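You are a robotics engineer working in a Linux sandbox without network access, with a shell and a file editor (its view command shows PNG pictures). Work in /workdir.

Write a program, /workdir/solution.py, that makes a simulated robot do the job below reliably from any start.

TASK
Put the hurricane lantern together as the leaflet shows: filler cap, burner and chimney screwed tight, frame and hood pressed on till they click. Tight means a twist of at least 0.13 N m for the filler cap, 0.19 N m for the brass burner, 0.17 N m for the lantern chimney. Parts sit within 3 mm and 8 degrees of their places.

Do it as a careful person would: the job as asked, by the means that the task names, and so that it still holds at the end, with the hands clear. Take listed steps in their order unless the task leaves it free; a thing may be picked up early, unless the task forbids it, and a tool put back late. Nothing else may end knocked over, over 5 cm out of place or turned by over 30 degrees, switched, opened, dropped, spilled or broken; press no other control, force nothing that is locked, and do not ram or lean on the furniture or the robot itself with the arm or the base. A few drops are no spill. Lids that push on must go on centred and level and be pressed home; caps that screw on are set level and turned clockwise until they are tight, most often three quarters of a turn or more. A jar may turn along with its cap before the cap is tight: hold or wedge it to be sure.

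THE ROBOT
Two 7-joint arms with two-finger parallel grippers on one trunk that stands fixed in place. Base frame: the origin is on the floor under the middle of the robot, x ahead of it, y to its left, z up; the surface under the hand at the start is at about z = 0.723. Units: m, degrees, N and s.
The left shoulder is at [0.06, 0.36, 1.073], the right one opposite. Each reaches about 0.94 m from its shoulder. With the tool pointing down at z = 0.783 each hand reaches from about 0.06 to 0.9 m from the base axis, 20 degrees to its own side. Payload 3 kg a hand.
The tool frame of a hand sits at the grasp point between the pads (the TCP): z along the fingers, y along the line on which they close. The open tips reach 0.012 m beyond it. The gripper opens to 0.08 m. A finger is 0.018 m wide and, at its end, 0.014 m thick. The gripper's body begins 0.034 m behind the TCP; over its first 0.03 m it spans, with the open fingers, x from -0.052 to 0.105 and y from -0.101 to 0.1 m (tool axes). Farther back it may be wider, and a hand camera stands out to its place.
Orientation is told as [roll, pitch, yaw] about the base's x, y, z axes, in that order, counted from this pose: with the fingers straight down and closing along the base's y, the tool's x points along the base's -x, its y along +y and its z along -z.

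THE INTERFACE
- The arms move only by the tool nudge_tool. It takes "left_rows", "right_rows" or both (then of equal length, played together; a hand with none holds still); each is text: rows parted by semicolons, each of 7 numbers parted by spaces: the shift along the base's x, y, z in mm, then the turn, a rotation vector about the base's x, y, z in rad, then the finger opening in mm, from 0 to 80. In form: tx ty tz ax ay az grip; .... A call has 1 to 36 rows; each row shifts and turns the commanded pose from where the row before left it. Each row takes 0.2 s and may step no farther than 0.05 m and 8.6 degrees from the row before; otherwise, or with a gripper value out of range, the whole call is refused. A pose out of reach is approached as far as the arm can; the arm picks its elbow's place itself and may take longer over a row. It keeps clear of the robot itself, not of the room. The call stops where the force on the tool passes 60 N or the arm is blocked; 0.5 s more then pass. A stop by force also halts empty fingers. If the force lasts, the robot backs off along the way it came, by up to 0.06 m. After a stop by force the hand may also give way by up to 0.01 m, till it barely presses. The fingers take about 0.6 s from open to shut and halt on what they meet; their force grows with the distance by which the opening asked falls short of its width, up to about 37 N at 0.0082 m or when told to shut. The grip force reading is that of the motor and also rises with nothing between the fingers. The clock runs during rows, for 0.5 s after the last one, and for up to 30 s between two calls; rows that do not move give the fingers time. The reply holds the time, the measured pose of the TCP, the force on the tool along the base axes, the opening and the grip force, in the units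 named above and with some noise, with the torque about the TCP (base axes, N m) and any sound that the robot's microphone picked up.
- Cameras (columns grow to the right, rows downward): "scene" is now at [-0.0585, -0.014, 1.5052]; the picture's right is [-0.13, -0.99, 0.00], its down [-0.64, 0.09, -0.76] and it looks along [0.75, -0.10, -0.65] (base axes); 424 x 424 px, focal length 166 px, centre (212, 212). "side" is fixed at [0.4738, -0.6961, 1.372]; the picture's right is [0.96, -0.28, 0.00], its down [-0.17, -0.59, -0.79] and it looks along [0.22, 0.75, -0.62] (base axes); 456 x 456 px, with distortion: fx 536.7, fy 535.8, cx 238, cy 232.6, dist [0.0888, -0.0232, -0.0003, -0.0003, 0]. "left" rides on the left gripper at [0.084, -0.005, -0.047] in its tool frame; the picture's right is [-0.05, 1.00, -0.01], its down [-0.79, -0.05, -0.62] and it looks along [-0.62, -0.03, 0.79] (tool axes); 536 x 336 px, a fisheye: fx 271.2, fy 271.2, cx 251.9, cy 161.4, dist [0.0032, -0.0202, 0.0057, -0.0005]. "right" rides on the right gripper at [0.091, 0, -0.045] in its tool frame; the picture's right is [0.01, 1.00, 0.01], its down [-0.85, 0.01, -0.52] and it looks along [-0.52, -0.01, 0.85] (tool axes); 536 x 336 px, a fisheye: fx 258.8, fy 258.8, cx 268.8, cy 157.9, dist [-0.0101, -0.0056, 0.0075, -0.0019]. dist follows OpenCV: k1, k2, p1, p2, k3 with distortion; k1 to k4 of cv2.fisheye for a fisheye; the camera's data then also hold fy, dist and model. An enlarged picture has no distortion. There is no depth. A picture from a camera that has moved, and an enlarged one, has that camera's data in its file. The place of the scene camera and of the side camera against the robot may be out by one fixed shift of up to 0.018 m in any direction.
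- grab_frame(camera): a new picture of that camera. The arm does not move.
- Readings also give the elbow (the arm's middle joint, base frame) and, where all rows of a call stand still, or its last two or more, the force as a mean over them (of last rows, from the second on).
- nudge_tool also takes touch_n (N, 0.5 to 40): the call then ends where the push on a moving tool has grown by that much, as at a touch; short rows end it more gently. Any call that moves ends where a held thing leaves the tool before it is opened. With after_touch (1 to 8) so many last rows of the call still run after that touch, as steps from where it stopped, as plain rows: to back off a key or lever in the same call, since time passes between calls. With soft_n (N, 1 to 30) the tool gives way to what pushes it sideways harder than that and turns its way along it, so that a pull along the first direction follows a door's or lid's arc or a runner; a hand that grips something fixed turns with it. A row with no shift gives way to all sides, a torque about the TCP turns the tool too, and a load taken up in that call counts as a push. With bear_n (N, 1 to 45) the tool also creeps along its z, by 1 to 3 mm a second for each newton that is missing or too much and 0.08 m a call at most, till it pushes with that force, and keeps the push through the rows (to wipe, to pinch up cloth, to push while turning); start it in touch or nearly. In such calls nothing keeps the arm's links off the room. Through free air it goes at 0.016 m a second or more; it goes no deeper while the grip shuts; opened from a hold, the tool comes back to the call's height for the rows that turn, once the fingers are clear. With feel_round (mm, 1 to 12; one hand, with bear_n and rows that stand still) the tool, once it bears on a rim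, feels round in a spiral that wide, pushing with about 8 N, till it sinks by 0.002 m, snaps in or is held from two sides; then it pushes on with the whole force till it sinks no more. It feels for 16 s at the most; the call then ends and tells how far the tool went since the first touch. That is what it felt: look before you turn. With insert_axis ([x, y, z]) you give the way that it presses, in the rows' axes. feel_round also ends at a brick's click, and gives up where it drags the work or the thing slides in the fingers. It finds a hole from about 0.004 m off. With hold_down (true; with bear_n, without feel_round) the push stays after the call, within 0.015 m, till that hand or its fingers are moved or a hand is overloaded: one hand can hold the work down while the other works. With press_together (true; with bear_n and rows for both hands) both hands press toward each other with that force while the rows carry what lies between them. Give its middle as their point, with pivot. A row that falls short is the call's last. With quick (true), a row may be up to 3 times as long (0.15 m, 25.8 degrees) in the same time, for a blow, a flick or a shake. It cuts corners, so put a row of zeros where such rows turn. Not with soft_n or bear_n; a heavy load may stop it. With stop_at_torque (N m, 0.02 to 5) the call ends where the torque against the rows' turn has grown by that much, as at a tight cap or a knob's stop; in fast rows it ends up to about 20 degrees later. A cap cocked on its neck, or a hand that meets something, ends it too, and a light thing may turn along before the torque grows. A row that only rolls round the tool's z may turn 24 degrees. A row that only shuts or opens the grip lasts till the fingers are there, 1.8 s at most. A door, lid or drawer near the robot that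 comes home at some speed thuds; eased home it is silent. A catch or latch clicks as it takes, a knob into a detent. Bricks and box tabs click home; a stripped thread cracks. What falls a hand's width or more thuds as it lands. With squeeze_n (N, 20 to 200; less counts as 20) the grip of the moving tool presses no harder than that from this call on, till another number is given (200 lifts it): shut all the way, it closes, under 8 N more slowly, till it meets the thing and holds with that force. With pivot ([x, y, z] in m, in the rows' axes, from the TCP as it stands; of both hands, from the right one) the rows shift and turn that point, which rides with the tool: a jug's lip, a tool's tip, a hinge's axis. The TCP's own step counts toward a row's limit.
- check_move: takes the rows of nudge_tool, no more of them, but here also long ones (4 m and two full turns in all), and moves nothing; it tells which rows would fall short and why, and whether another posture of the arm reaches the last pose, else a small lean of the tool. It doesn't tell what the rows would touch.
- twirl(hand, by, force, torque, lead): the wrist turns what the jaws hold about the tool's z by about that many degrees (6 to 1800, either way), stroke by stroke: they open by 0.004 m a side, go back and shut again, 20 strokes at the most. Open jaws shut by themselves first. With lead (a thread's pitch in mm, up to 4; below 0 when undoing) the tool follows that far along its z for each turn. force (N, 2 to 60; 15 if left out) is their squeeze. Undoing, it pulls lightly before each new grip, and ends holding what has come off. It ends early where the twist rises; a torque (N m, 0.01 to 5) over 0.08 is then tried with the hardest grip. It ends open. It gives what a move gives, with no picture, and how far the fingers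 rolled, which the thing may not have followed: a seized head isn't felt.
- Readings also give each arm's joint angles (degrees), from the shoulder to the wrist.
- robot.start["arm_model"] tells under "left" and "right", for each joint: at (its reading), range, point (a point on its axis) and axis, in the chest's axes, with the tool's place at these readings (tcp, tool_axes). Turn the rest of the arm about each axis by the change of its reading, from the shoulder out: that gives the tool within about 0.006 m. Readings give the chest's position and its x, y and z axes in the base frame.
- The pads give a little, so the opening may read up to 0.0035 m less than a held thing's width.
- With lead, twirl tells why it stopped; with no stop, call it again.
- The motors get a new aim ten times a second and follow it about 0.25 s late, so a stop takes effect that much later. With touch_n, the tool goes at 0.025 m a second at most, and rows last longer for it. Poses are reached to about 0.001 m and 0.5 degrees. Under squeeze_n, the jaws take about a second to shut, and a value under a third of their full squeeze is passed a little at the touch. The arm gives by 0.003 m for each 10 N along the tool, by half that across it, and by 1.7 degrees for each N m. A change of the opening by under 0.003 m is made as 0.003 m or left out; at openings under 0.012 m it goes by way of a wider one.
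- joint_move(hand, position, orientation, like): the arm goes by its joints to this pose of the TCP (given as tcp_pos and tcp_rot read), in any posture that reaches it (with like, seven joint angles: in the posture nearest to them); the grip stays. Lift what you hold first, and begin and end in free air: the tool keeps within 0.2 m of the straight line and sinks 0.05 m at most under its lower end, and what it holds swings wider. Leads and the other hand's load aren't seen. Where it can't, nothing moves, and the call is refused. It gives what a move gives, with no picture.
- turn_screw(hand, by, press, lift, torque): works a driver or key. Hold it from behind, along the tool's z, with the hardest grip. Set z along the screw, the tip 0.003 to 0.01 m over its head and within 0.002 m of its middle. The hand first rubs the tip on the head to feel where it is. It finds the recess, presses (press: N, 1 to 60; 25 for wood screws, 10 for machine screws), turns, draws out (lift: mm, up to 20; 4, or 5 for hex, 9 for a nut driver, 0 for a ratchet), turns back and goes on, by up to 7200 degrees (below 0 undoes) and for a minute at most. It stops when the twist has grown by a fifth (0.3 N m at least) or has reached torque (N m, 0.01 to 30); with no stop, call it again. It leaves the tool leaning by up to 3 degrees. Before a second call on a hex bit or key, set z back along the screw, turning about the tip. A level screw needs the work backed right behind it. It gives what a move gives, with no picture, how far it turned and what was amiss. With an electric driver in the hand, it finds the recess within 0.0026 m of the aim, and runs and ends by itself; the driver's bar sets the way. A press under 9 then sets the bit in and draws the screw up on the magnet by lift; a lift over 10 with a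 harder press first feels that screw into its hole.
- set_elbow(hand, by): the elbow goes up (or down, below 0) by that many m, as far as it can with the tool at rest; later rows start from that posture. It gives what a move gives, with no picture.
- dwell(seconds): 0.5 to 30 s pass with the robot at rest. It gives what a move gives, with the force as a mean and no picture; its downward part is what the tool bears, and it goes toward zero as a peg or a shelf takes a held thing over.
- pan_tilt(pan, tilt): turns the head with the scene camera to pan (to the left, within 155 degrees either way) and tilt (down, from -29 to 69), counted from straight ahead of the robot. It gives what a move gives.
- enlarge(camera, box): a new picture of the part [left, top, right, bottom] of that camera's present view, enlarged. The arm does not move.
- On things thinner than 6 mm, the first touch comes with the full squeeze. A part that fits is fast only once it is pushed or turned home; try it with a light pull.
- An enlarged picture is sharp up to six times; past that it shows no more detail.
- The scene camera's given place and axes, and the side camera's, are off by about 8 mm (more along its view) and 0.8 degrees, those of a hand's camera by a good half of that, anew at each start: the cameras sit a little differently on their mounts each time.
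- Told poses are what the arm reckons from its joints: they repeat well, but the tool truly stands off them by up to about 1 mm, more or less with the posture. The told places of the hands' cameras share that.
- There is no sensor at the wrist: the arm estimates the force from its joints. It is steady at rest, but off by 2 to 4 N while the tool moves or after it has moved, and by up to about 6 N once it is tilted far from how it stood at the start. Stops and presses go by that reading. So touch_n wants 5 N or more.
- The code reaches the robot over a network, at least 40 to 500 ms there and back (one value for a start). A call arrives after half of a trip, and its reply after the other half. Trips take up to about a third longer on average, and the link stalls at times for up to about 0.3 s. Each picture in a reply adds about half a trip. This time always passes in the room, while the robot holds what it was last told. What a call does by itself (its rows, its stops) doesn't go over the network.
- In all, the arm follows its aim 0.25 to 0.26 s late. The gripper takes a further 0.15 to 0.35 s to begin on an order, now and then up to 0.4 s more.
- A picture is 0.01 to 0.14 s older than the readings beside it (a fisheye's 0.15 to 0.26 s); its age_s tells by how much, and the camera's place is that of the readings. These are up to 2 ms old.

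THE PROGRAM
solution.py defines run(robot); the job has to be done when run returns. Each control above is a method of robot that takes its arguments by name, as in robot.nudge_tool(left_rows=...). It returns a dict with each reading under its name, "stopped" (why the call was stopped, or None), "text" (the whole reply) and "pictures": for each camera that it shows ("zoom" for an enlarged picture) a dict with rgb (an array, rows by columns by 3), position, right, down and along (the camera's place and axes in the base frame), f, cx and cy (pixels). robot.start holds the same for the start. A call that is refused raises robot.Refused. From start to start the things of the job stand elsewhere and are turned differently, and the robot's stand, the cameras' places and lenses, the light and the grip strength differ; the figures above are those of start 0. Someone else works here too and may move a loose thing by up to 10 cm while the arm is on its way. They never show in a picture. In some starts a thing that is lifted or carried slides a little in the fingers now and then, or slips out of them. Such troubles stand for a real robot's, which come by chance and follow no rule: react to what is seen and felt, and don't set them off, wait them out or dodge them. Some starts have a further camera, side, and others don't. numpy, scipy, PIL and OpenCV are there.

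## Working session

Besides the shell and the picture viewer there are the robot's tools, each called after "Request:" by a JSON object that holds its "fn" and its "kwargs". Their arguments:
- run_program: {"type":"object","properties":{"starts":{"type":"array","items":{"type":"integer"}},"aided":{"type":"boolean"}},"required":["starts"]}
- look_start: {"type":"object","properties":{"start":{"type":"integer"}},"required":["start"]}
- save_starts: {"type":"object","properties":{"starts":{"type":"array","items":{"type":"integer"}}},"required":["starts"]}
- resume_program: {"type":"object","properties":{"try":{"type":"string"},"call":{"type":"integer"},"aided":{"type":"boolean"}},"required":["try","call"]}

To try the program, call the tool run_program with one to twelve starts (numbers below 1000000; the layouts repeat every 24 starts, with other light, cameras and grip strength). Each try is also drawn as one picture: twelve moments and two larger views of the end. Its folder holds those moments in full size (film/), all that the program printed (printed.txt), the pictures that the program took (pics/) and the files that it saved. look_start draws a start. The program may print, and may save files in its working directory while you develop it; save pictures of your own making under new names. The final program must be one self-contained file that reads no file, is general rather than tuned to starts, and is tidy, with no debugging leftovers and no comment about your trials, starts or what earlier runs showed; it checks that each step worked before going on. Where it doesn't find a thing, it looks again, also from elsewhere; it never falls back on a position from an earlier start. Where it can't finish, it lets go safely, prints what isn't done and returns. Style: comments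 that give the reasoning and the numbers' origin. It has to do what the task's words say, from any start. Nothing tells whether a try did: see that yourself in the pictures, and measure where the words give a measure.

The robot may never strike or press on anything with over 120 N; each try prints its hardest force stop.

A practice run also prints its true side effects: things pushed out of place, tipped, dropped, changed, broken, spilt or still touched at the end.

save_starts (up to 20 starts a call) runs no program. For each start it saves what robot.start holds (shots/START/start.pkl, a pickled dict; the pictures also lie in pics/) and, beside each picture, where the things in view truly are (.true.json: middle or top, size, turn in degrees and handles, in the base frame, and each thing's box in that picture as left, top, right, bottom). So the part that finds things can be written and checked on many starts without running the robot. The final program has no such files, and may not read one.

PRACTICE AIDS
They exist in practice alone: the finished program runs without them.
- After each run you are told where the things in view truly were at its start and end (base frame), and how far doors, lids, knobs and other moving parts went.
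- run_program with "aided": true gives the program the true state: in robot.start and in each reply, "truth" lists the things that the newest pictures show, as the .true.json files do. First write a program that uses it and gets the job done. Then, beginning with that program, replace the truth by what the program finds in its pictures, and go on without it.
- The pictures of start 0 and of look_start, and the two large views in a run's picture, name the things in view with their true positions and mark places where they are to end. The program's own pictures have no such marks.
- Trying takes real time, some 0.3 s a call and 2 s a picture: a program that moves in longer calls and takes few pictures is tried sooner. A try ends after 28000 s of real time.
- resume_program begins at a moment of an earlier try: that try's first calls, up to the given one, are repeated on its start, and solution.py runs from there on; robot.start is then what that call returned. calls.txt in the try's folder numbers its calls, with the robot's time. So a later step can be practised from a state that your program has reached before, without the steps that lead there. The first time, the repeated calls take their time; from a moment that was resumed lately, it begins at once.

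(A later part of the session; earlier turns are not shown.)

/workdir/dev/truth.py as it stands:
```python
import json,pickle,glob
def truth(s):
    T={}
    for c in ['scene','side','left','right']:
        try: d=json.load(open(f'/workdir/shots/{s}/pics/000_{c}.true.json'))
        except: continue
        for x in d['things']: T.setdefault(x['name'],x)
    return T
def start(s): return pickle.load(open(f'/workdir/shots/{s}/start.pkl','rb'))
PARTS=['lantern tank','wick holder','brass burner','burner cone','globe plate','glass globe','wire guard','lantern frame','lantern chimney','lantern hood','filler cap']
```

View /workdir/view/sides0.png

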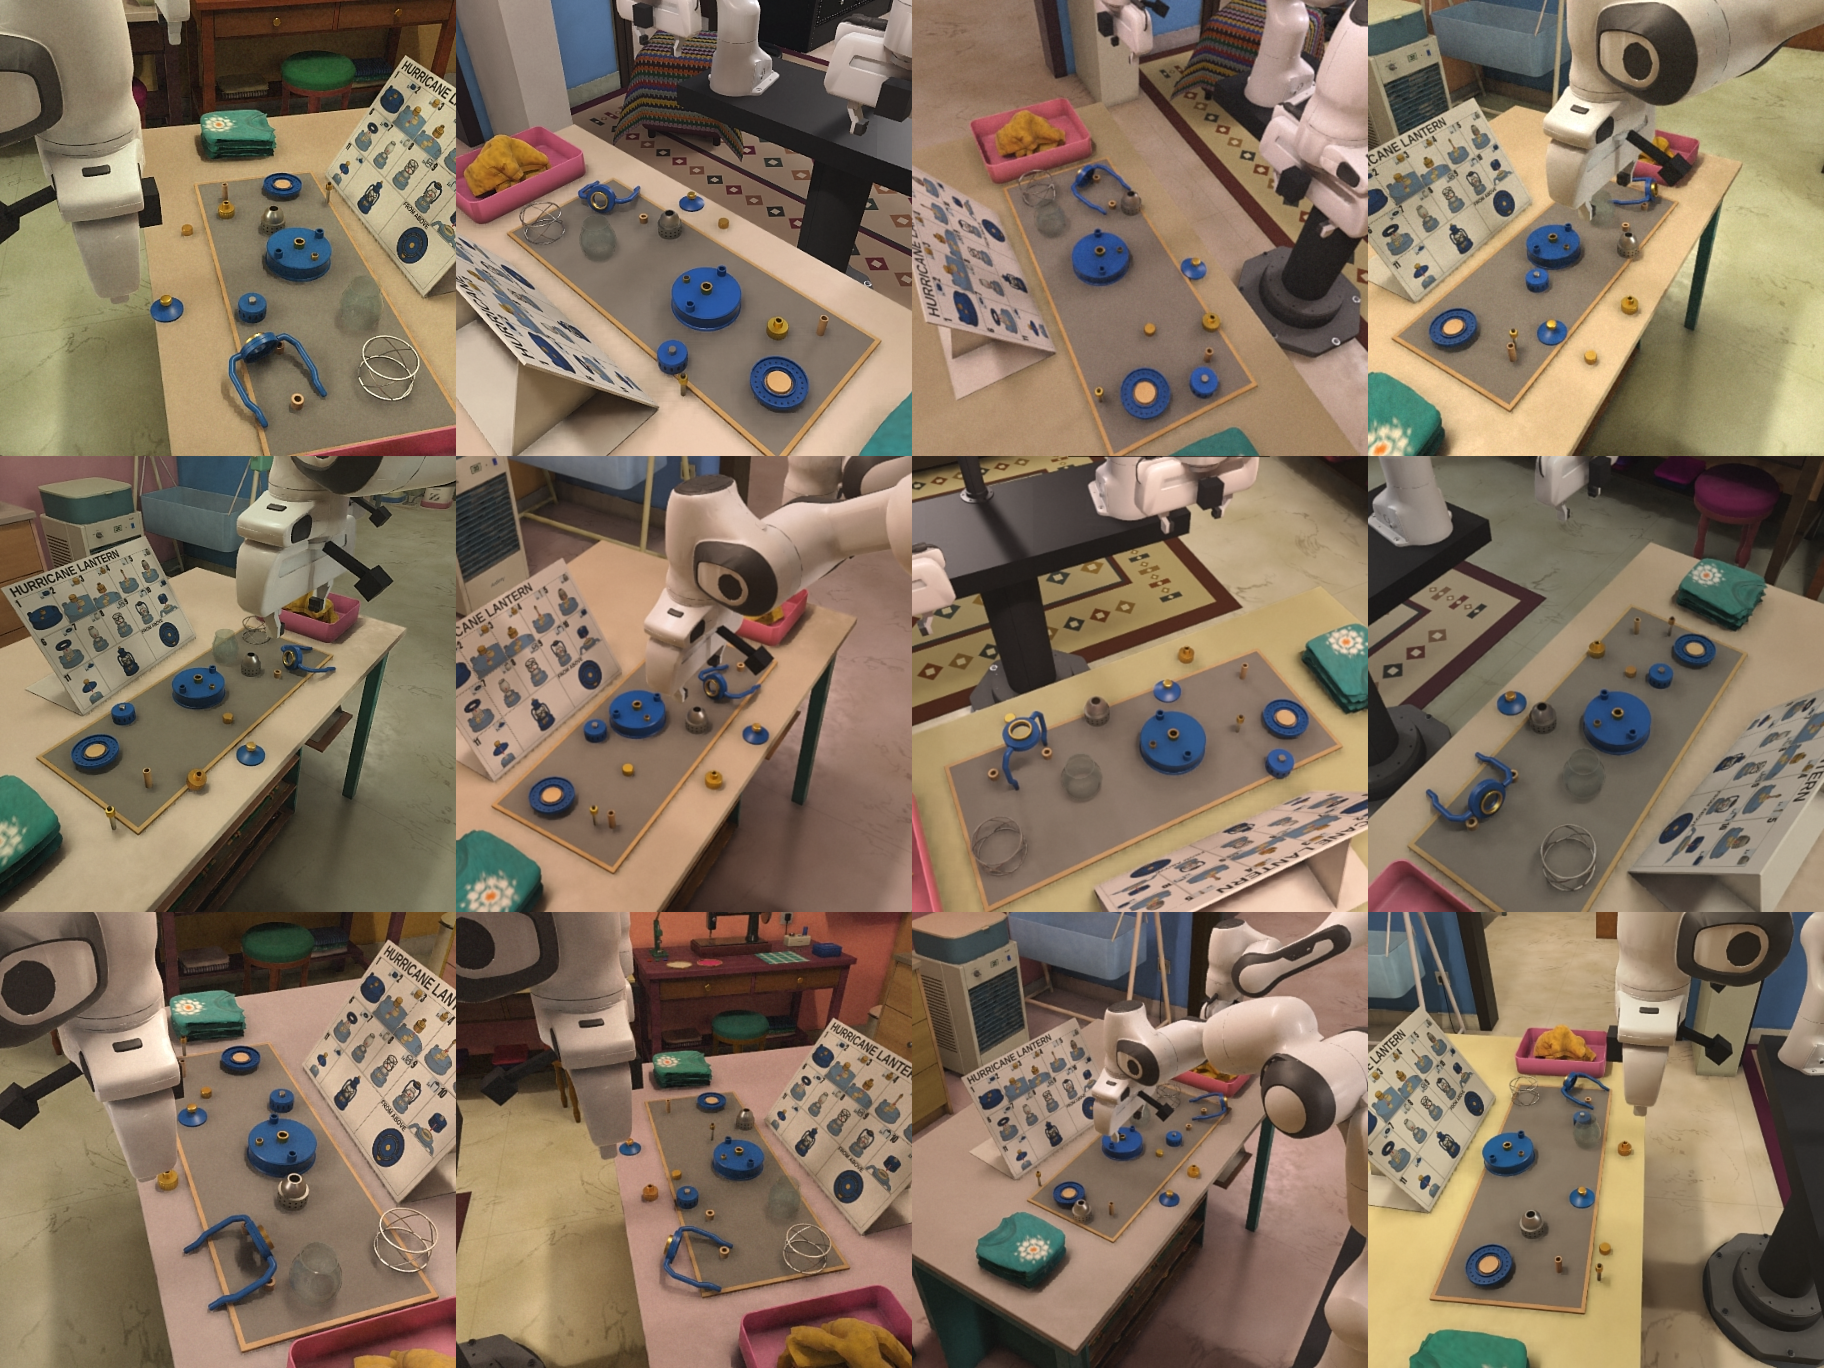

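View /workdir/view/sides1.png

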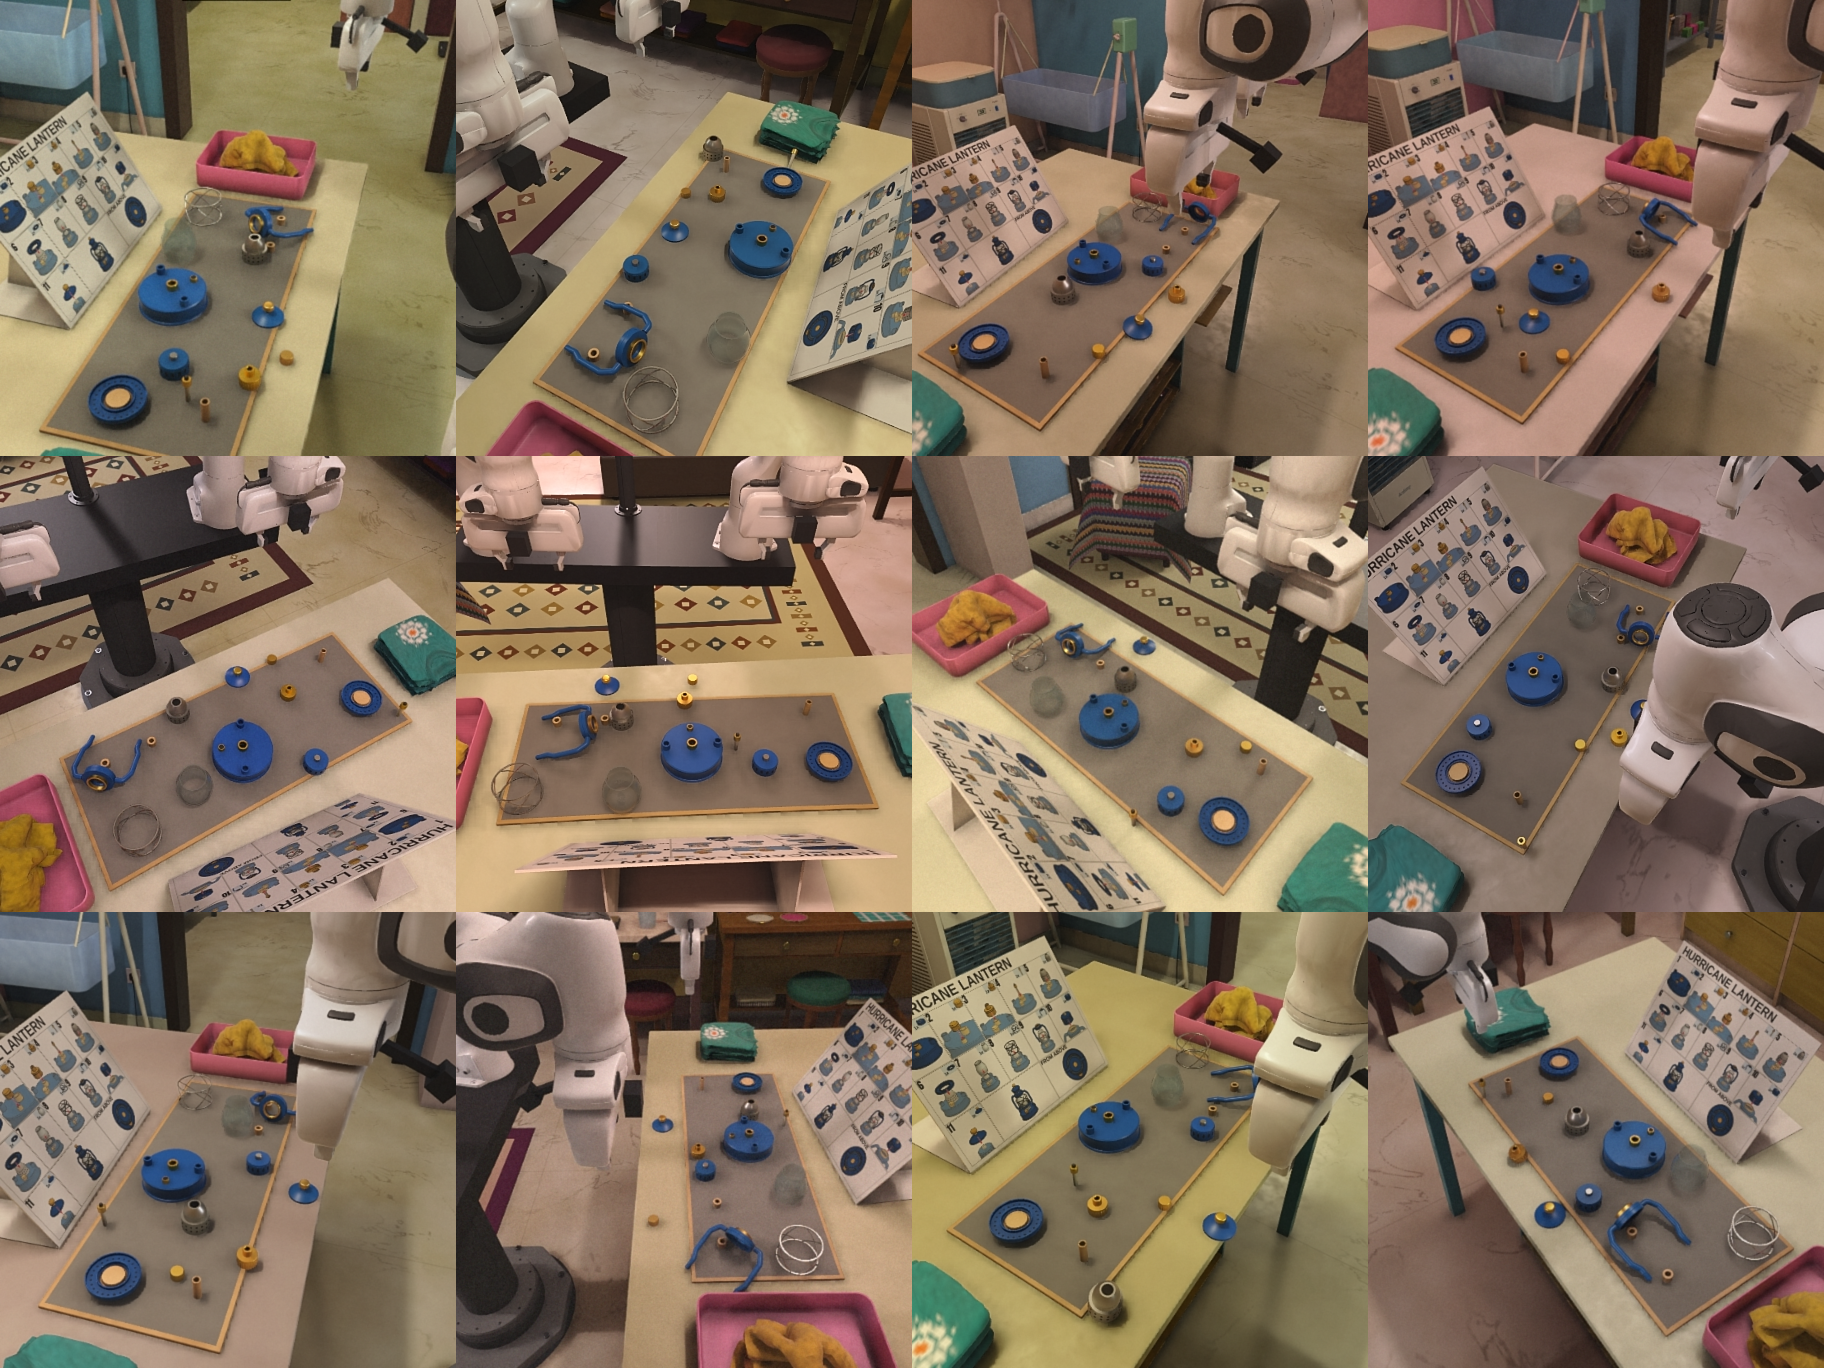

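```bash
cd /workdir; cat > solution.py <<'E'
import numpy as np, cv2, pickle
def run(robot):
    print(robot.start.keys())
    print([m for m in dir(robot) if not m.startswith('_')])
    for t in robot.start.get('truth',[]): print(t)
    out={}
    boxes={'leaf':[0,70,210,280],'leafA':[0,80,110,190],'leafB':[80,70,190,180],'leafC':[20,150,130,260],'leafD':[90,120,200,230],
     'tank':[160,190,236,266],'plate':[60,255,136,331],'chim':[85,220,161,296],'wick':[90,305,166,381],'burn':[180,270,270,360],'globe':[200,150,290,240],'frame':[265,165,341,241]}
    for k,b in boxes.items():
        r=robot.enlarge(camera='side',box=b)
        z=r['pictures']['zoom']
        print(k,{a:(v if a!='rgb' else v.shape) for a,v in z.items()})
        cv2.imwrite(f'z_{k}.png',z['rgb'][...,::-1])
    print(r['text'])
E
```

```text
(no output)
```

Request:
{"fn": "run_program", "kwargs": {"starts": [4], "aided": true}}

```text
start 4: the program ran to its end; ended at 3 s after 12 calls; force stops 0; side effects: none; picture: runs/003_start4/film.png
truly, at the start (base frame, m): lantern tank middle [0.791, 0.069, 0.75], turned -88.0 degrees; wick holder middle [0.644, 0.401, 0.746], turned -16.0 degrees; burner cone middle [0.759, -0.075, 0.751], turned 28.0 degrees; globe plate middle [0.793, 0.331, 0.742], turned -31.0 degrees; glass globe middle [0.845, -0.079, 0.763], turned -144.0 degrees; wire guard middle [0.853, -0.215, 0.75], turned 12.0 degrees; filler cap middle [0.677, 0.098, 0.734], turned 137.0 degrees; brass burner middle [0.607, 0.256, 0.74], turned 130.0 degrees; lantern frame middle [0.677, -0.189, 0.744], turned 159.0 degrees; lantern chimney middle [0.845, 0.231, 0.743], turned -173.0 degrees; lantern hood middle [0.583, 0.139, 0.734], turned -12.0 degrees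; yellow baby t-shirt middle [0.823, -0.408, 0.756], its own corners (two of the hem, then the upper outer ends) [[0.791, -0.43, 0.731], [0.772, -0.367, 0.726], [0.778, -0.351, 0.725], [0.892, -0.453, 0.725]], the middle of its top edge [0.809, -0.373, 0.758], 21% lying open; pink washing basket middle [0.817, -0.403, 0.75], turned -86.0 degrees; grey felt board middle [0.763, 0.064, 0.742], turned -86.0 degrees
truly, at the end (base frame, m): lantern tank middle [0.791, 0.069, 0.75], turned -88.0 degrees; wick holder middle [0.644, 0.401, 0.746], turned -16.0 degrees; burner cone middle [0.759, -0.075, 0.751], turned 28.0 degrees; globe plate middle [0.793, 0.331, 0.742], turned -31.0 degrees; glass globe middle [0.845, -0.079, 0.763], turned -144.0 degrees; wire guard middle [0.853, -0.215, 0.75], turned 12.0 degrees; filler cap middle [0.677, 0.098, 0.734], turned 137.0 degrees; brass burner middle [0.607, 0.256, 0.74], turned 130.0 degrees; lantern frame middle [0.677, -0.189, 0.744], turned 159.0 degrees; lantern chimney middle [0.845, 0.231, 0.743], turned -173.0 degrees; lantern hood middle [0.583, 0.139, 0.734], turned -12.0 degrees; yellow baby t-shirt middle [0.823, -0.408, 0.756], its own corners (two of the hem, then the upper outer ends) [[0.791, -0.43, 0.731], [0.772, -0.367, 0.726], [0.778, -0.351, 0.725], [0.892, -0.453, 0.725]], the middle of its top edge [0.809, -0.373, 0.758], 21% lying open; pink washing basket middle [0.817, -0.403, 0.75], turned -86.0 degrees; grey felt board middle [0.763, 0.064, 0.742], turned -86.0 degrees
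-0.5685]), 'f': 1797.7, 'cx': 658.0, 'cy': 635.6, 'age_s': 0.029, 'rgb': (456, 456, 3)}
leafC {'position': array([0.2159, 0.5951, 1.3136]), 'right': array([-0.7545, -0.6563,  0.    ]), 'down': array([-0.3731,  0.429 , -0.8227]), 'along': array([ 0.5399, -0.6207, -0.5685]), 'f': 1793.7, 'cx': 901.5, 'cy': 304.2, 'age_s': 0.026, 'rgb': (456, 456, 3)}
leafD {'position': array([0.2159, 0.5951, 1.3136]), 'right': array([-0.7545, -0.6563,  0.    ]), 'down': array([-0.3731,  0.429 , -0.8227]), 'along': array([ 0.5399, -0.6207, -0.5685]), 'f': 1788.3, 'cx': 615.5, 'cy': 428.4, 'age_s': 0.046, 'rgb': (456, 456, 3)}
tank {'position': array([0.2159, 0.5951, 1.3136]), 'right': array([-0.7545, -0.6563,  0.    ]), 'down': array([-0.3731,  0.429 , -0.8227]), 'along': array([ 0.5399, -0.6207, -0.5685]), 'f': 2579.1, 'cx': 473.6, 'cy': 200.6, 'age_s': 0.04, 'rgb': (456, 456, 3)}
plate {'position': array([0.2159, 0.5951, 1.3136]), 'right': array([-0.7545, -0.6563,  0.    ]), 'down': array([-0.3731,  0.429 , -0.8227]), 'along': array([ 0.5399, -0.6207, -0.5685]), 'f': 2599.0, 'cx': 1069.6, 'cy': -188.3, 'age_s': 0.037, 'rgb': (456, 456, 3)}
chim {'position': array([0.2159, 0.5951, 1.3136]), 'right': array([-0.7545, -0.6563,  0.    ]), 'down': array([-0.3731,  0.429 , -0.8227]), 'along': array([ 0.5399, -0.6207, -0.5685]), 'f': 2590.4, 'cx': 920.9, 'cy': 20.4, 'age_s': 0.025, 'rgb': (456, 456, 3)}
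wick {'position': array([0.2159, 0.5951, 1.3136]), 'right': array([-0.7545, -0.6563,  0.    ]), 'down': array([-0.3731,  0.429 , -0.8227]), 'along': array([ 0.5399, -0.6207, -0.5685]), 'f': 2610.4, 'cx': 893.3, 'cy': -489.3, 'age_s': 0.022, 'rgb': (456, 456, 3)}
burn {'position': array([0.2159, 0.5951, 1.3136]), 'right': array([-0.7545, -0.6563,  0.    ]), 'down': array([-0.3731,  0.429 , -0.8227]), 'along': array([ 0.5399, -0.6207, -0.5685]), 'f': 2184.2, 'cx': 299.0, 'cy': -234.4, 'age_s': 0.042, 'rgb': (456, 456, 3)}
globe {'position': array([0.2159, 0.5951, 1.3136]), 'right': array([-0.7545, -0.6563,  0.    ]), 'down': array([-0.3731,  0.429 , -0.8227]), 'along': array([ 0.5399, -0.6207, -0.5685]), 'f': 2180.2, 'cx': 197.9, 'cy': 371.5, 'age_s': 0.039, 'rgb': (456, 456, 3)}
frame {'position': array([0.2159, 0.5951, 1.3136]), 'right': array([-0.7545, -0.6563,  0.    ]), 'down': array([-0.3731,  0.429 , -0.8227]), 'along': array([ 0.5399, -0.6207, -0.5685]), 'f': 2579.1, 'cx': -154.1, 'cy': 350.1, 'age_s': 0.037, 'rgb': (456, 456, 3)}
6.00 times; it has an f, cx and cy of its own
```

```bash
cd /workdir/runs/003_start4; ls -R . | head -60; head -c 2500 printed.txt; cat calls.txt | head; python3 -c "
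import cv2,numpy as np
def m(n,o,c):
    ims=[cv2.imread(f'z_{k}.png') for k in n]
    while len(ims)%c: ims.append(ims[0]*0)
    cv2.imwrite(o,np.vstack([np.hstack(ims[i:i+c]) for i in range(0,len(ims),c)]))
m(['leaf','leafA','leafB','leafC','leafD'],'/workdir/view/a.png',3)
m(['tank','plate','chim','wick','burn','globe','frame'],'/workdir/view/b.png',4)
"
```

```text
.:
calls.txt
film
film.png
pics
printed.txt
solution.py
z_burn.png
z_chim.png
z_frame.png
z_globe.png
z_leaf.png
z_leafA.png
z_leafB.png
z_leafC.png
z_leafD.png
z_plate.png
z_tank.png
z_wick.png

./film:
00_0s.png
01_0s.png
02_0s.png
03_0s.png
04_0s.png
05_0s.png
06_3s.png
07_3s.png
08_3s.png
09_3s.png
10_3s.png
11_3s.png

./pics:
000_left.json
000_left.png
000_right.json
000_right.png
000_scene.json
000_scene.png
000_side.json
000_side.png
001_zoom.json
001_zoom.png
002_zoom.json
002_zoom.png
003_zoom.json
003_zoom.png
004_zoom.json
004_zoom.png
005_zoom.json
005_zoom.png
006_zoom.json
006_zoom.png
007_zoom.json
007_zoom.png
008_zoom.json
008_zoom.png
009_zoom.json
dict_keys(['stopped', 'text', 't', 'left_tcp_pos', 'left_tcp_rot', 'left_wrist_force', 'left_wrist_torque', 'left_gripper_width', 'left_gripper_force', 'left_joint angles', 'left_elbow', 'right_tcp_pos', 'right_tcp_rot', 'right_wrist_force', 'right_wrist_torque', 'right_gripper_width', 'right_gripper_force', 'right_joint angles', 'right_elbow', 'chest position', 'chest axes', 'head pan, tilt', 'truth', 'pictures', 'arm_model'])
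['Refused', 'start']
{'name': 'lantern tank', 'centre': [0.791, 0.069, 0.75], 'size': [0.117, 0.117, 0.046], 'yaw': -88.0, 'tilt': 0, 'foot_top_z': [0.727, 0.773]}
{'name': 'wick holder', 'centre': [0.644, 0.401, 0.746], 'size': [0.013, 0.013, 0.052], 'yaw': -16.0, 'tilt': 0, 'foot_top_z': [0.72, 0.772]}
{'name': 'burner cone', 'centre': [0.759, -0.075, 0.751], 'size': [0.048, 0.048, 0.048], 'yaw': 28.0, 'tilt': 0, 'foot_top_z': [0.727, 0.775]}
{'name': 'globe plate', 'centre': [0.793, 0.331, 0.742], 'size': [0.083, 0.083, 0.008], 'yaw': -31.0, 'tilt': 0, 'foot_top_z': [0.738, 0.747]}
{'name': 'glass globe', 'centre': [0.845, -0.079, 0.763], 'size': [0.07, 0.07, 0.072], 'yaw': -144.0, 'tilt': 0, 'foot_top_z': [0.727, 0.799]}
{'name': 'wire guard', 'centre': [0.853, -0.215, 0.75], 'size': [0.079, 0.079, 0.049], 'yaw': 12.0, 'tilt': 0, 'foot_top_z': [0.726, 0.775]}
{'name': 'filler cap', 'centre': [0.677, 0.098, 0.734], 'size': [0.023, 0.023, 0.014], 'yaw': 137.0, 'tilt': 0, 'foot_top_z': [0.727, 0.741]}
{'name': 'brass burner', 'centre': [0.607, 0.256, 0.74], 'size': [0.034, 0.034, 0.03], 'yaw': 130.0, 'tilt': 22, 'foot_top_z': [0.718, 0.763]}
{'name': 'lantern frame', 'centre': [0.677, -0.189, 0.744], 'size': [0.122, 0.06, 0.115], 'yaw': 159.0, 'tilt': 73, 'foot_top_z': [0.695, 0.794]}
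{'name': 'lantern chimney', 'centre': [0.845, 0.231, 0.743], 'size': [0.047, 0.047, 0.032], 'yaw': -173.0, 'tilt': 0, 'foot_top_z': [0.727, 0.759]}
{'name': 'lantern hood', 'centre': [0.583, 0.139, 0.734], 'size': [0.056, 0.056, 0.028], 'yaw': -12.0, 'tilt': 0, 'foot_top_z': [0.72, 0.749]}
{'name': 'yellow baby t-shirt', 'centre': [0.823, -0.408, 0.756], 'corners': [[0.748, -0.47, 0.73], [0.886, -0.466, 0.732], [0.911, -0.392, 0.734], [0.744, -0.366, 0.73]], 'top_z': 0.825, 'own_corners': [[0.791, -0.43, 0.731], [0.772, -0.367, 0.726], [0.778, -0.351, 0.725], [0.892, -0.453, 0.725]], 'lies_open': 0.21, 'neck': [0.809, -0.373, 0.758]}
{'name': 'pink washing basket', 'centre': [0.817, -0.403, 0.75], 'size': [0.186, 0.254, 0.06], 'yaw': -86.0, 'tilt': 0,1 0.1 s enlarge
2 0.3 s enlarge
3 0.6 s enlarge
4 0.8 s enlarge
5 1.0 s enlarge
6 1.3 s enlarge
7 1.5 s enlarge
8 1.7 s enlarge
9 1.9 s enlarge
10 2.2 s enlarge
```

View /workdir/view/a.png

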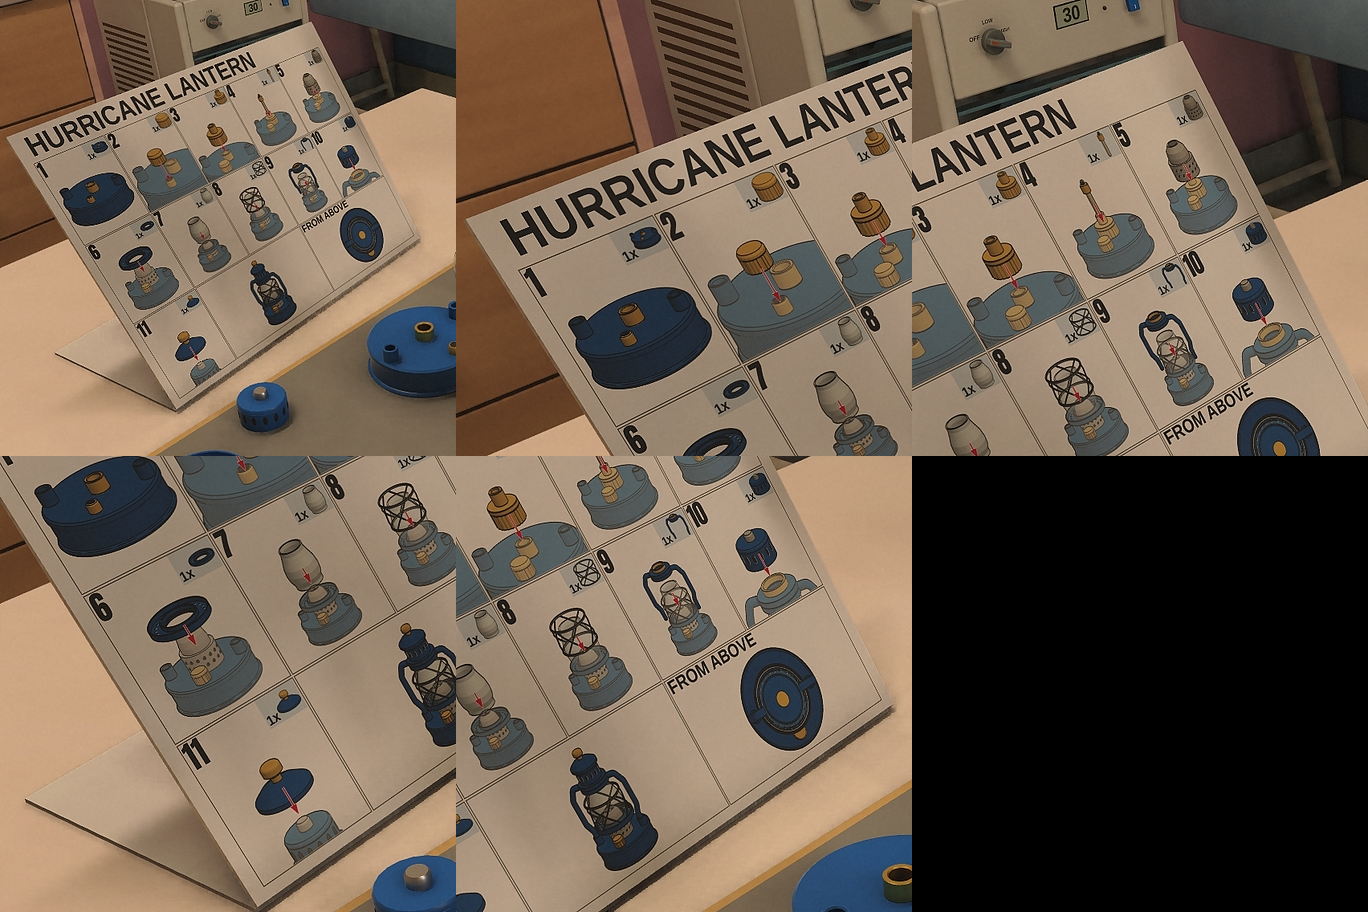

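View /workdir/view/b.png

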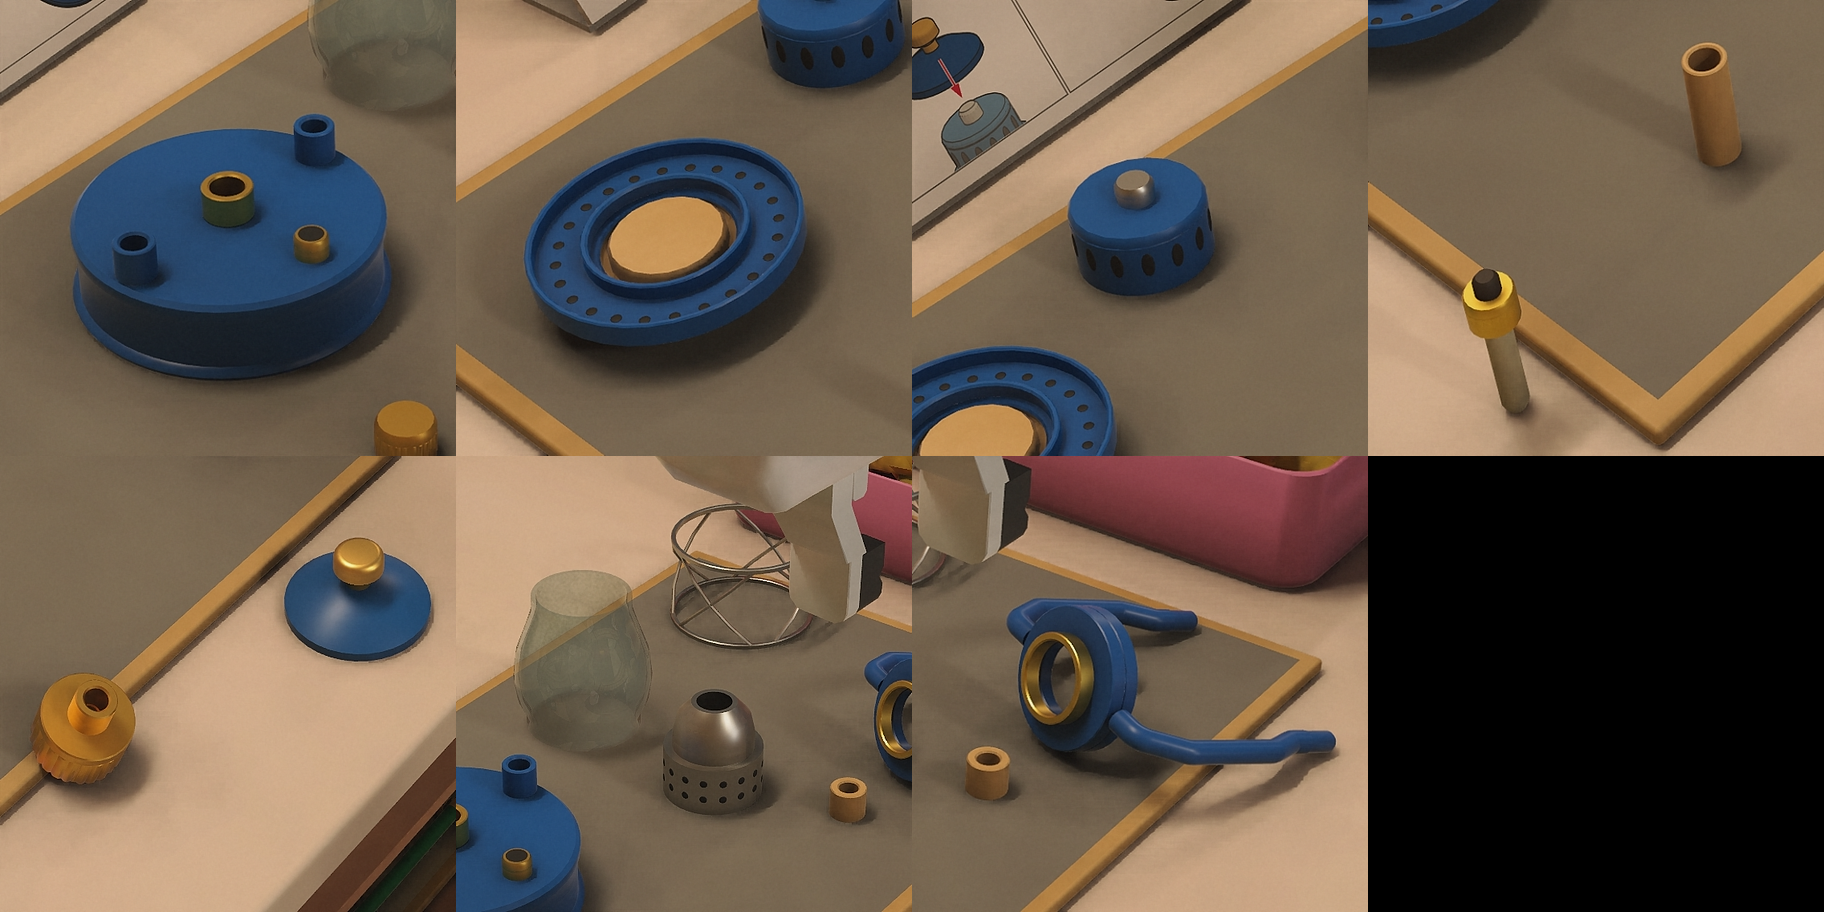

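Request:
{"fn": "save_starts", "kwargs": {"starts": [24,48,28,52,30,54,37,61,85,1000,5003,77777,123456,999999]}}

```text
shots/24: start.pkl, pics/000_scene.true.json, pics/000_right.true.json, pics/000_left.true.json, pics/000_side.true.json
shots/48: start.pkl, pics/000_scene.true.json, pics/000_right.true.json, pics/000_left.true.json, pics/000_side.true.json
shots/28: start.pkl, pics/000_scene.true.json, pics/000_right.true.json, pics/000_left.true.json, pics/000_side.true.json
shots/52: start.pkl, pics/000_scene.true.json, pics/000_right.true.json, pics/000_left.true.json, pics/000_side.true.json
shots/30: start.pkl, pics/000_scene.true.json, pics/000_right.true.json, pics/000_left.true.json, pics/000_side.true.json
shots/54: start.pkl, pics/000_scene.true.json, pics/000_right.true.json, pics/000_left.true.json, pics/000_side.true.json
shots/37: start.pkl, pics/000_scene.true.json, pics/000_right.true.json, pics/000_left.true.json, pics/000_side.true.json
shots/61: start.pkl, pics/000_scene.true.json, pics/000_right.true.json, pics/000_left.true.json, pics/000_side.true.json
shots/85: start.pkl, pics/000_scene.true.json, pics/000_right.true.json, pics/000_left.true.json, pics/000_side.true.json
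shots/1000: start.pkl, pics/000_scene.true.json, pics/000_right.true.json, pics/000_left.true.json, pics/000_side.true.json
shots/5003: start.pkl, pics/000_scene.true.json, pics/000_right.true.json, pics/000_left.true.json, pics/000_side.true.json
shots/77777: start.pkl, pics/000_scene.true.json, pics/000_right.true.json, pics/000_left.true.json, pics/000_side.true.json
shots/123456: start.pkl, pics/000_scene.true.json, pics/000_right.true.json, pics/000_left.true.json, pics/000_side.true.json
shots/999999: start.pkl, pics/000_scene.true.json, pics/000_right.true.json, pics/000_left.true.json, pics/000_side.true.json
```

```bash
cd /workdir/dev; python3 -c "
from truth import *
import numpy as np
for s in [24, 48, 28, 52, 30, 54, 37, 61, 85, 1000, 5003, 77777, 123456, 999999]:
    a=truth(s); b=truth(s%24); st=start(s)
    print(s,s%24,list(st['pictures']),a['lantern tank']['size'],b['lantern tank']['size'],st['pictures']['left']['rgb'].shape,st['pictures']['scene']['rgb'].shape,st['pictures']['scene']['f'])
    print('   ',[ (tuple(int(v) for v in np.round(1000*(np.array(a[p]['centre'])-b[p]['centre']))),a[p]['tilt']) for p in PARTS if p in a and p in b])
"
python3 -c "
from truth import *
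import numpy as np
np.set_printoptions(precision=3,suppress=True)
for s in range(0,24,2):
  st=start(s)
  for h in ['left','right']:
    p=st['pictures'][h]; R=np.diag([-1,1,-1.])
    print(s,h,R@(p['position']-st[h+'_tcp_pos']),R@p['along'],p['f'],p['cx'],p['cy'],p['rgb'].shape,p.get('model'))
"
```

```text
24 0 ['scene', 'right', 'left', 'side'] [0.116, 0.116, 0.046] [0.116, 0.116, 0.046] (336, 536, 3) (424, 424, 3) 182.7
    [((0, 0, 0), 0), ((0, 0, 0), 0), ((0, 0, 0), 0), ((0, 0, 0), 0), ((0, 0, 0), 0), ((0, 0, 0), 0), ((0, 0, 0), 0), ((1, -2, 0), 75), ((0, 0, 0), 0), ((0, 0, 0), 0), ((0, 0, 0), 0)]
48 0 ['scene', 'right', 'left', 'side'] [0.116, 0.116, 0.046] [0.116, 0.116, 0.046] (336, 536, 3) (424, 424, 3) 179.5
    [((0, 0, 0), 0), ((0, 0, 0), 0), ((0, 0, 0), 0), ((0, 0, 0), 0), ((0, 0, 0), 0), ((0, 0, 0), 0), ((0, 0, 0), 0), ((0, 0, 0), 75), ((0, 0, 0), 0), ((0, 0, 0), 0), ((0, 0, 0), 0)]
28 4 ['scene', 'right', 'left', 'side'] [0.117, 0.117, 0.046] [0.117, 0.117, 0.046] (336, 536, 3) (424, 424, 3) 179.2
    [((0, 0, 0), 0), ((0, 0, 0), 0), ((0, 0, 0), 22), ((0, 0, 0), 0), ((0, 0, 0), 0), ((0, 0, 0), 0), ((0, 0, 0), 0), ((0, -1, 0), 73), ((0, 0, 0), 0), ((0, 0, 0), 0), ((0, 0, 0), 0)]
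52 4 ['scene', 'right', 'left', 'side'] [0.117, 0.117, 0.046] [0.117, 0.117, 0.046] (336, 536, 3) (424, 424, 3) 204.1
    [((0, 0, 0), 0), ((0, 0, 0), 0), ((0, 0, 0), 22), ((0, 0, 0), 0), ((0, 0, 0), 0), ((0, 0, 0), 0), ((0, 0, 0), 0), ((0, 0, 0), 73), ((0, 0, 0), 0), ((0, 0, 0), 0), ((0, 0, 0), 0)]
30 6 ['scene', 'right', 'left', 'side'] [0.117, 0.117, 0.046] [0.117, 0.117, 0.046] (336, 536, 3) (424, 424, 3) 198.7
    [((0, 0, 0), 0), ((0, 0, 0), 0), ((0, 0, 0), 0), ((0, 0, 0), 0), ((0, 0, 0), 0), ((0, 0, 0), 0), ((0, 0, 0), 0), ((0, 0, 0), 0), ((0, 1, 0), 0), ((0, 0, 0), 0), ((0, 0, 0), 0)]
54 6 ['scene', 'right', 'left', 'side'] [0.117, 0.117, 0.046] [0.117, 0.117, 0.046] (336, 536, 3) (424, 424, 3) 162.6
    [((0, 0, 0), 0), ((0, 0, 0), 0), ((0, 0, 0), 0), ((0, 0, 0), 0), ((0, 0, 0), 0), ((0, 0, 0), 0), ((0, 0, 0), 0), ((0, 0, 0), 0), ((0, 0, 0), 0), ((0, 0, 0), 0), ((0, 0, 0), 0)]
37 13 ['scene', 'right', 'left', 'side'] [0.122, 0.122, 0.048] [0.122, 0.122, 0.048] (336, 536, 3) (424, 424, 3) 168.2
    [((0, 0, 0), 0), ((0, 2, 2), 47), ((0, 0, 0), 0), ((0, 0, 0), 0), ((0, 0, 0), 0), ((0, 0, 0), 0), ((0, 0, 0), 0), ((0, 0, 0), 77), ((0, 0, 0), 0), ((0, 0, 0), 0), ((0, 0, 0), 0)]
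61 13 ['scene', 'right', 'left', 'side'] [0.122, 0.122, 0.048] [0.122, 0.122, 0.048] (336, 536, 3) (424, 424, 3) 213.6
    [((0, 0, 0), 0), ((0, 0, 1), 51), ((0, 0, 0), 0), ((0, 0, 0), 0), ((0, 0, 0), 0), ((0, 0, 0), 0), ((0, 0, 0), 0), ((0, 0, 0), 77), ((0, 0, 0), 0), ((0, 1, 0), 0), ((0, 0, 0), 0)]
85 13 ['scene', 'right', 'left', 'side'] [0.122, 0.122, 0.048] [0.122, 0.122, 0.048] (336, 536, 3) (424, 424, 3) 204.4
    [((0, 0, 0), 0), ((0, 0, 3), 52), ((0, 0, 0), 0), ((0, 0, 0), 0), ((0, 0, 0), 0), ((0, 0, 0), 0), ((0, 0, 0), 0), ((0, 0, 0), 77), ((0, 0, 0), 0), ((0, 1, 0), 0), ((0, 0, 0), 0)]
1000 16 ['scene', 'right', 'left', 'side'] [0.124, 0.124, 0.049] [0.124, 0.124, 0.049] (336, 536, 3) (424, 424, 3) 190.5
    [((0, 0, 0), 0), ((0, 0, 0), 0), ((0, 0, 0), 0), ((0, 0, 0), 0), ((0, 0, 0), 0), ((0, 0, 0), 0), ((0, 0, 0), 0), ((0, 0, -1), 74), ((0, 0, 0), 0), ((0, 0, 0), 0), ((0, 0, 0), 0)]
5003 11 ['scene', 'right', 'left', 'side'] [0.115, 0.115, 0.045] [0.115, 0.115, 0.045] (336, 536, 3) (424, 424, 3) 161.3
    [((0, 0, 0), 0), ((0, 0, 0), 0), ((0, 0, 0), 0), ((0, 0, 0), 0), ((0, 0, 0), 0), ((0, 0, 0), 0), ((0, 0, 0), 0), ((2, 0, 0), 75), ((0, 0, 0), 0), ((0, 0, 0), 0), ((0, 0, 0), 0)]
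77777 17 ['scene', 'right', 'left', 'side'] [0.115, 0.115, 0.045] [0.115, 0.115, 0.045] (336, 536, 3) (424, 424, 3) 178.9
    [((0, 0, 0), 0), ((0, 0, 0), 0), ((0, 0, 0), 0), ((0, 0, 0), 0), ((0, 0, 0), 0), ((0, 0, 0), 0), ((0, 0, 0), 0), ((0, 0, 0), 75), ((0, 0, 0), 0), ((0, 0, 0), 0), ((0, 0, 0), 0)]
123456 0 ['scene', 'right', 'left', 'side'] [0.116, 0.116, 0.046] [0.116, 0.116, 0.046] (336, 536, 3) (424, 424, 3) 200.7
    [((0, 0, 0), 0), ((0, 0, 0), 0), ((0, 0, 0), 0), ((0, 0, 0), 0), ((0, 0, 0), 0), ((0, 0, 0), 0), ((0, 0, 0), 0), ((0, -1, 0), 75), ((0, 0, 0), 0), ((0, 0, 0), 0), ((0, 0, 0), 0)]
999999 15 ['scene', 'right', 'left', 'side'] [0.118, 0.118, 0.047] [0.118, 0.118, 0.047] (336, 536, 3) (424, 424, 3) 216.9
    [((0, 0, 0), 0), ((0, 0, 0), 0), ((0, 0, 0), 0), ((0, 0, 0), 0), ((0, 0, 0), 0), ((0, 0, 0), 0), ((0, 0, 0), 0), ((1, 0, 0), 73), ((0, 0, 0), 0), ((0, 0, 0), 0), ((0, 0, 0), 0)]
0 left [ 0.084 -0.005 -0.047] [-0.617 -0.026  0.787] 271.2 251.9 161.4 (336, 536, 3) fisheye
0 right [ 0.091 -0.001 -0.045] [-0.522 -0.005  0.853] 258.8 268.8 157.9 (336, 536, 3) fisheye
2 left [ 0.089 -0.002 -0.045] [-0.604 -0.013  0.797] 273.0 259.8 166.9 (336, 536, 3) fisheye
2 right [ 0.089  0.005 -0.05 ] [-0.522  0.051  0.852] 264.3 266.5 163.9 (336, 536, 3) fisheye
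4 left [ 0.085 -0.002 -0.047] [-0.613 -0.011  0.79 ] 262.5 272.8 169.5 (336, 536, 3) fisheye
4 right [ 0.091  0.001 -0.05 ] [-0.587 -0.043  0.809] 272.7 261.4 166.5 (336, 536, 3) fisheye
6 left [ 0.088 -0.005 -0.049] [-0.61   0.052  0.79 ] 250.2 252.9 164.6 (336, 536, 3) fisheye
6 right [ 0.088 -0.005 -0.05 ] [-0.559 -0.066  0.826] 251.9 269.7 169.6 (336, 536, 3) fisheye
8 left [ 0.09  -0.003 -0.047] [-0.617 -0.042  0.785] 256.4 259.0 169.9 (336, 536, 3) fisheye
8 right [ 0.092  0.004 -0.048] [-0.515 -0.063  0.855] 239.1 265.7 175.0 (336, 536, 3) fisheye
10 left [ 0.092 -0.002 -0.05 ] [-0.617 -0.051  0.785] 251.7 261.2 167.2 (336, 536, 3) fisheye
10 right [ 0.088 -0.007 -0.045] [-0.502  0.025  0.865] 259.4 277.0 163.0 (336, 536, 3) fisheye
12 left [ 0.087  0.004 -0.045] [-0.587 -0.029  0.809] 246.7 261.7 165.0 (336, 536, 3) fisheye
12 right [ 0.088 -0.004 -0.045] [-0.538  0.063  0.84 ] 264.6 273.1 164.6 (336, 536, 3) fisheye
14 left [ 0.088 -0.002 -0.045] [-0.559 -0.022  0.829] 273.8 266.2 172.0 (336, 536, 3) fisheye
14 right [ 0.089  0.002 -0.047] [-0.536 -0.004  0.844] 248.9 263.8 167.0 (336, 536, 3) fisheye
16 left [ 0.093  0.001 -0.05 ] [-0.627 -0.053  0.778] 269.3 275.9 171.0 (336, 536, 3) fisheye
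16 right [ 0.086  0.005 -0.049] [-0.528  0.02   0.849] 235.3 262.2 169.8 (336, 536, 3) fisheye
18 left [ 0.085 -0.006 -0.047] [-0.629 -0.066  0.775] 256.8 256.3 168.1 (336, 536, 3) fisheye
18 right [ 0.082 -0.001 -0.044] [-0.604  0.015  0.797] 248.2 270.1 169.9 (336, 536, 3) fisheye
20 left [ 0.087 -0.    -0.049] [-0.554 -0.01   0.833] 247.9 260.5 167.9 (336, 536, 3) fisheye
20 right [ 0.087  0.001 -0.049] [-0.559 -0.055  0.827] 261.0 278.8 171.6 (336, 536, 3) fisheye
22 left [ 0.087 -0.004 -0.049] [-0.567 -0.007  0.824] 270.6 263.7 163.7 (336, 536, 3) fisheye
22 right [ 0.093 -0.003 -0.05 ] [-0.533 -0.011  0.846] 257.2 274.4 174.1 (336, 536, 3) fisheye
```

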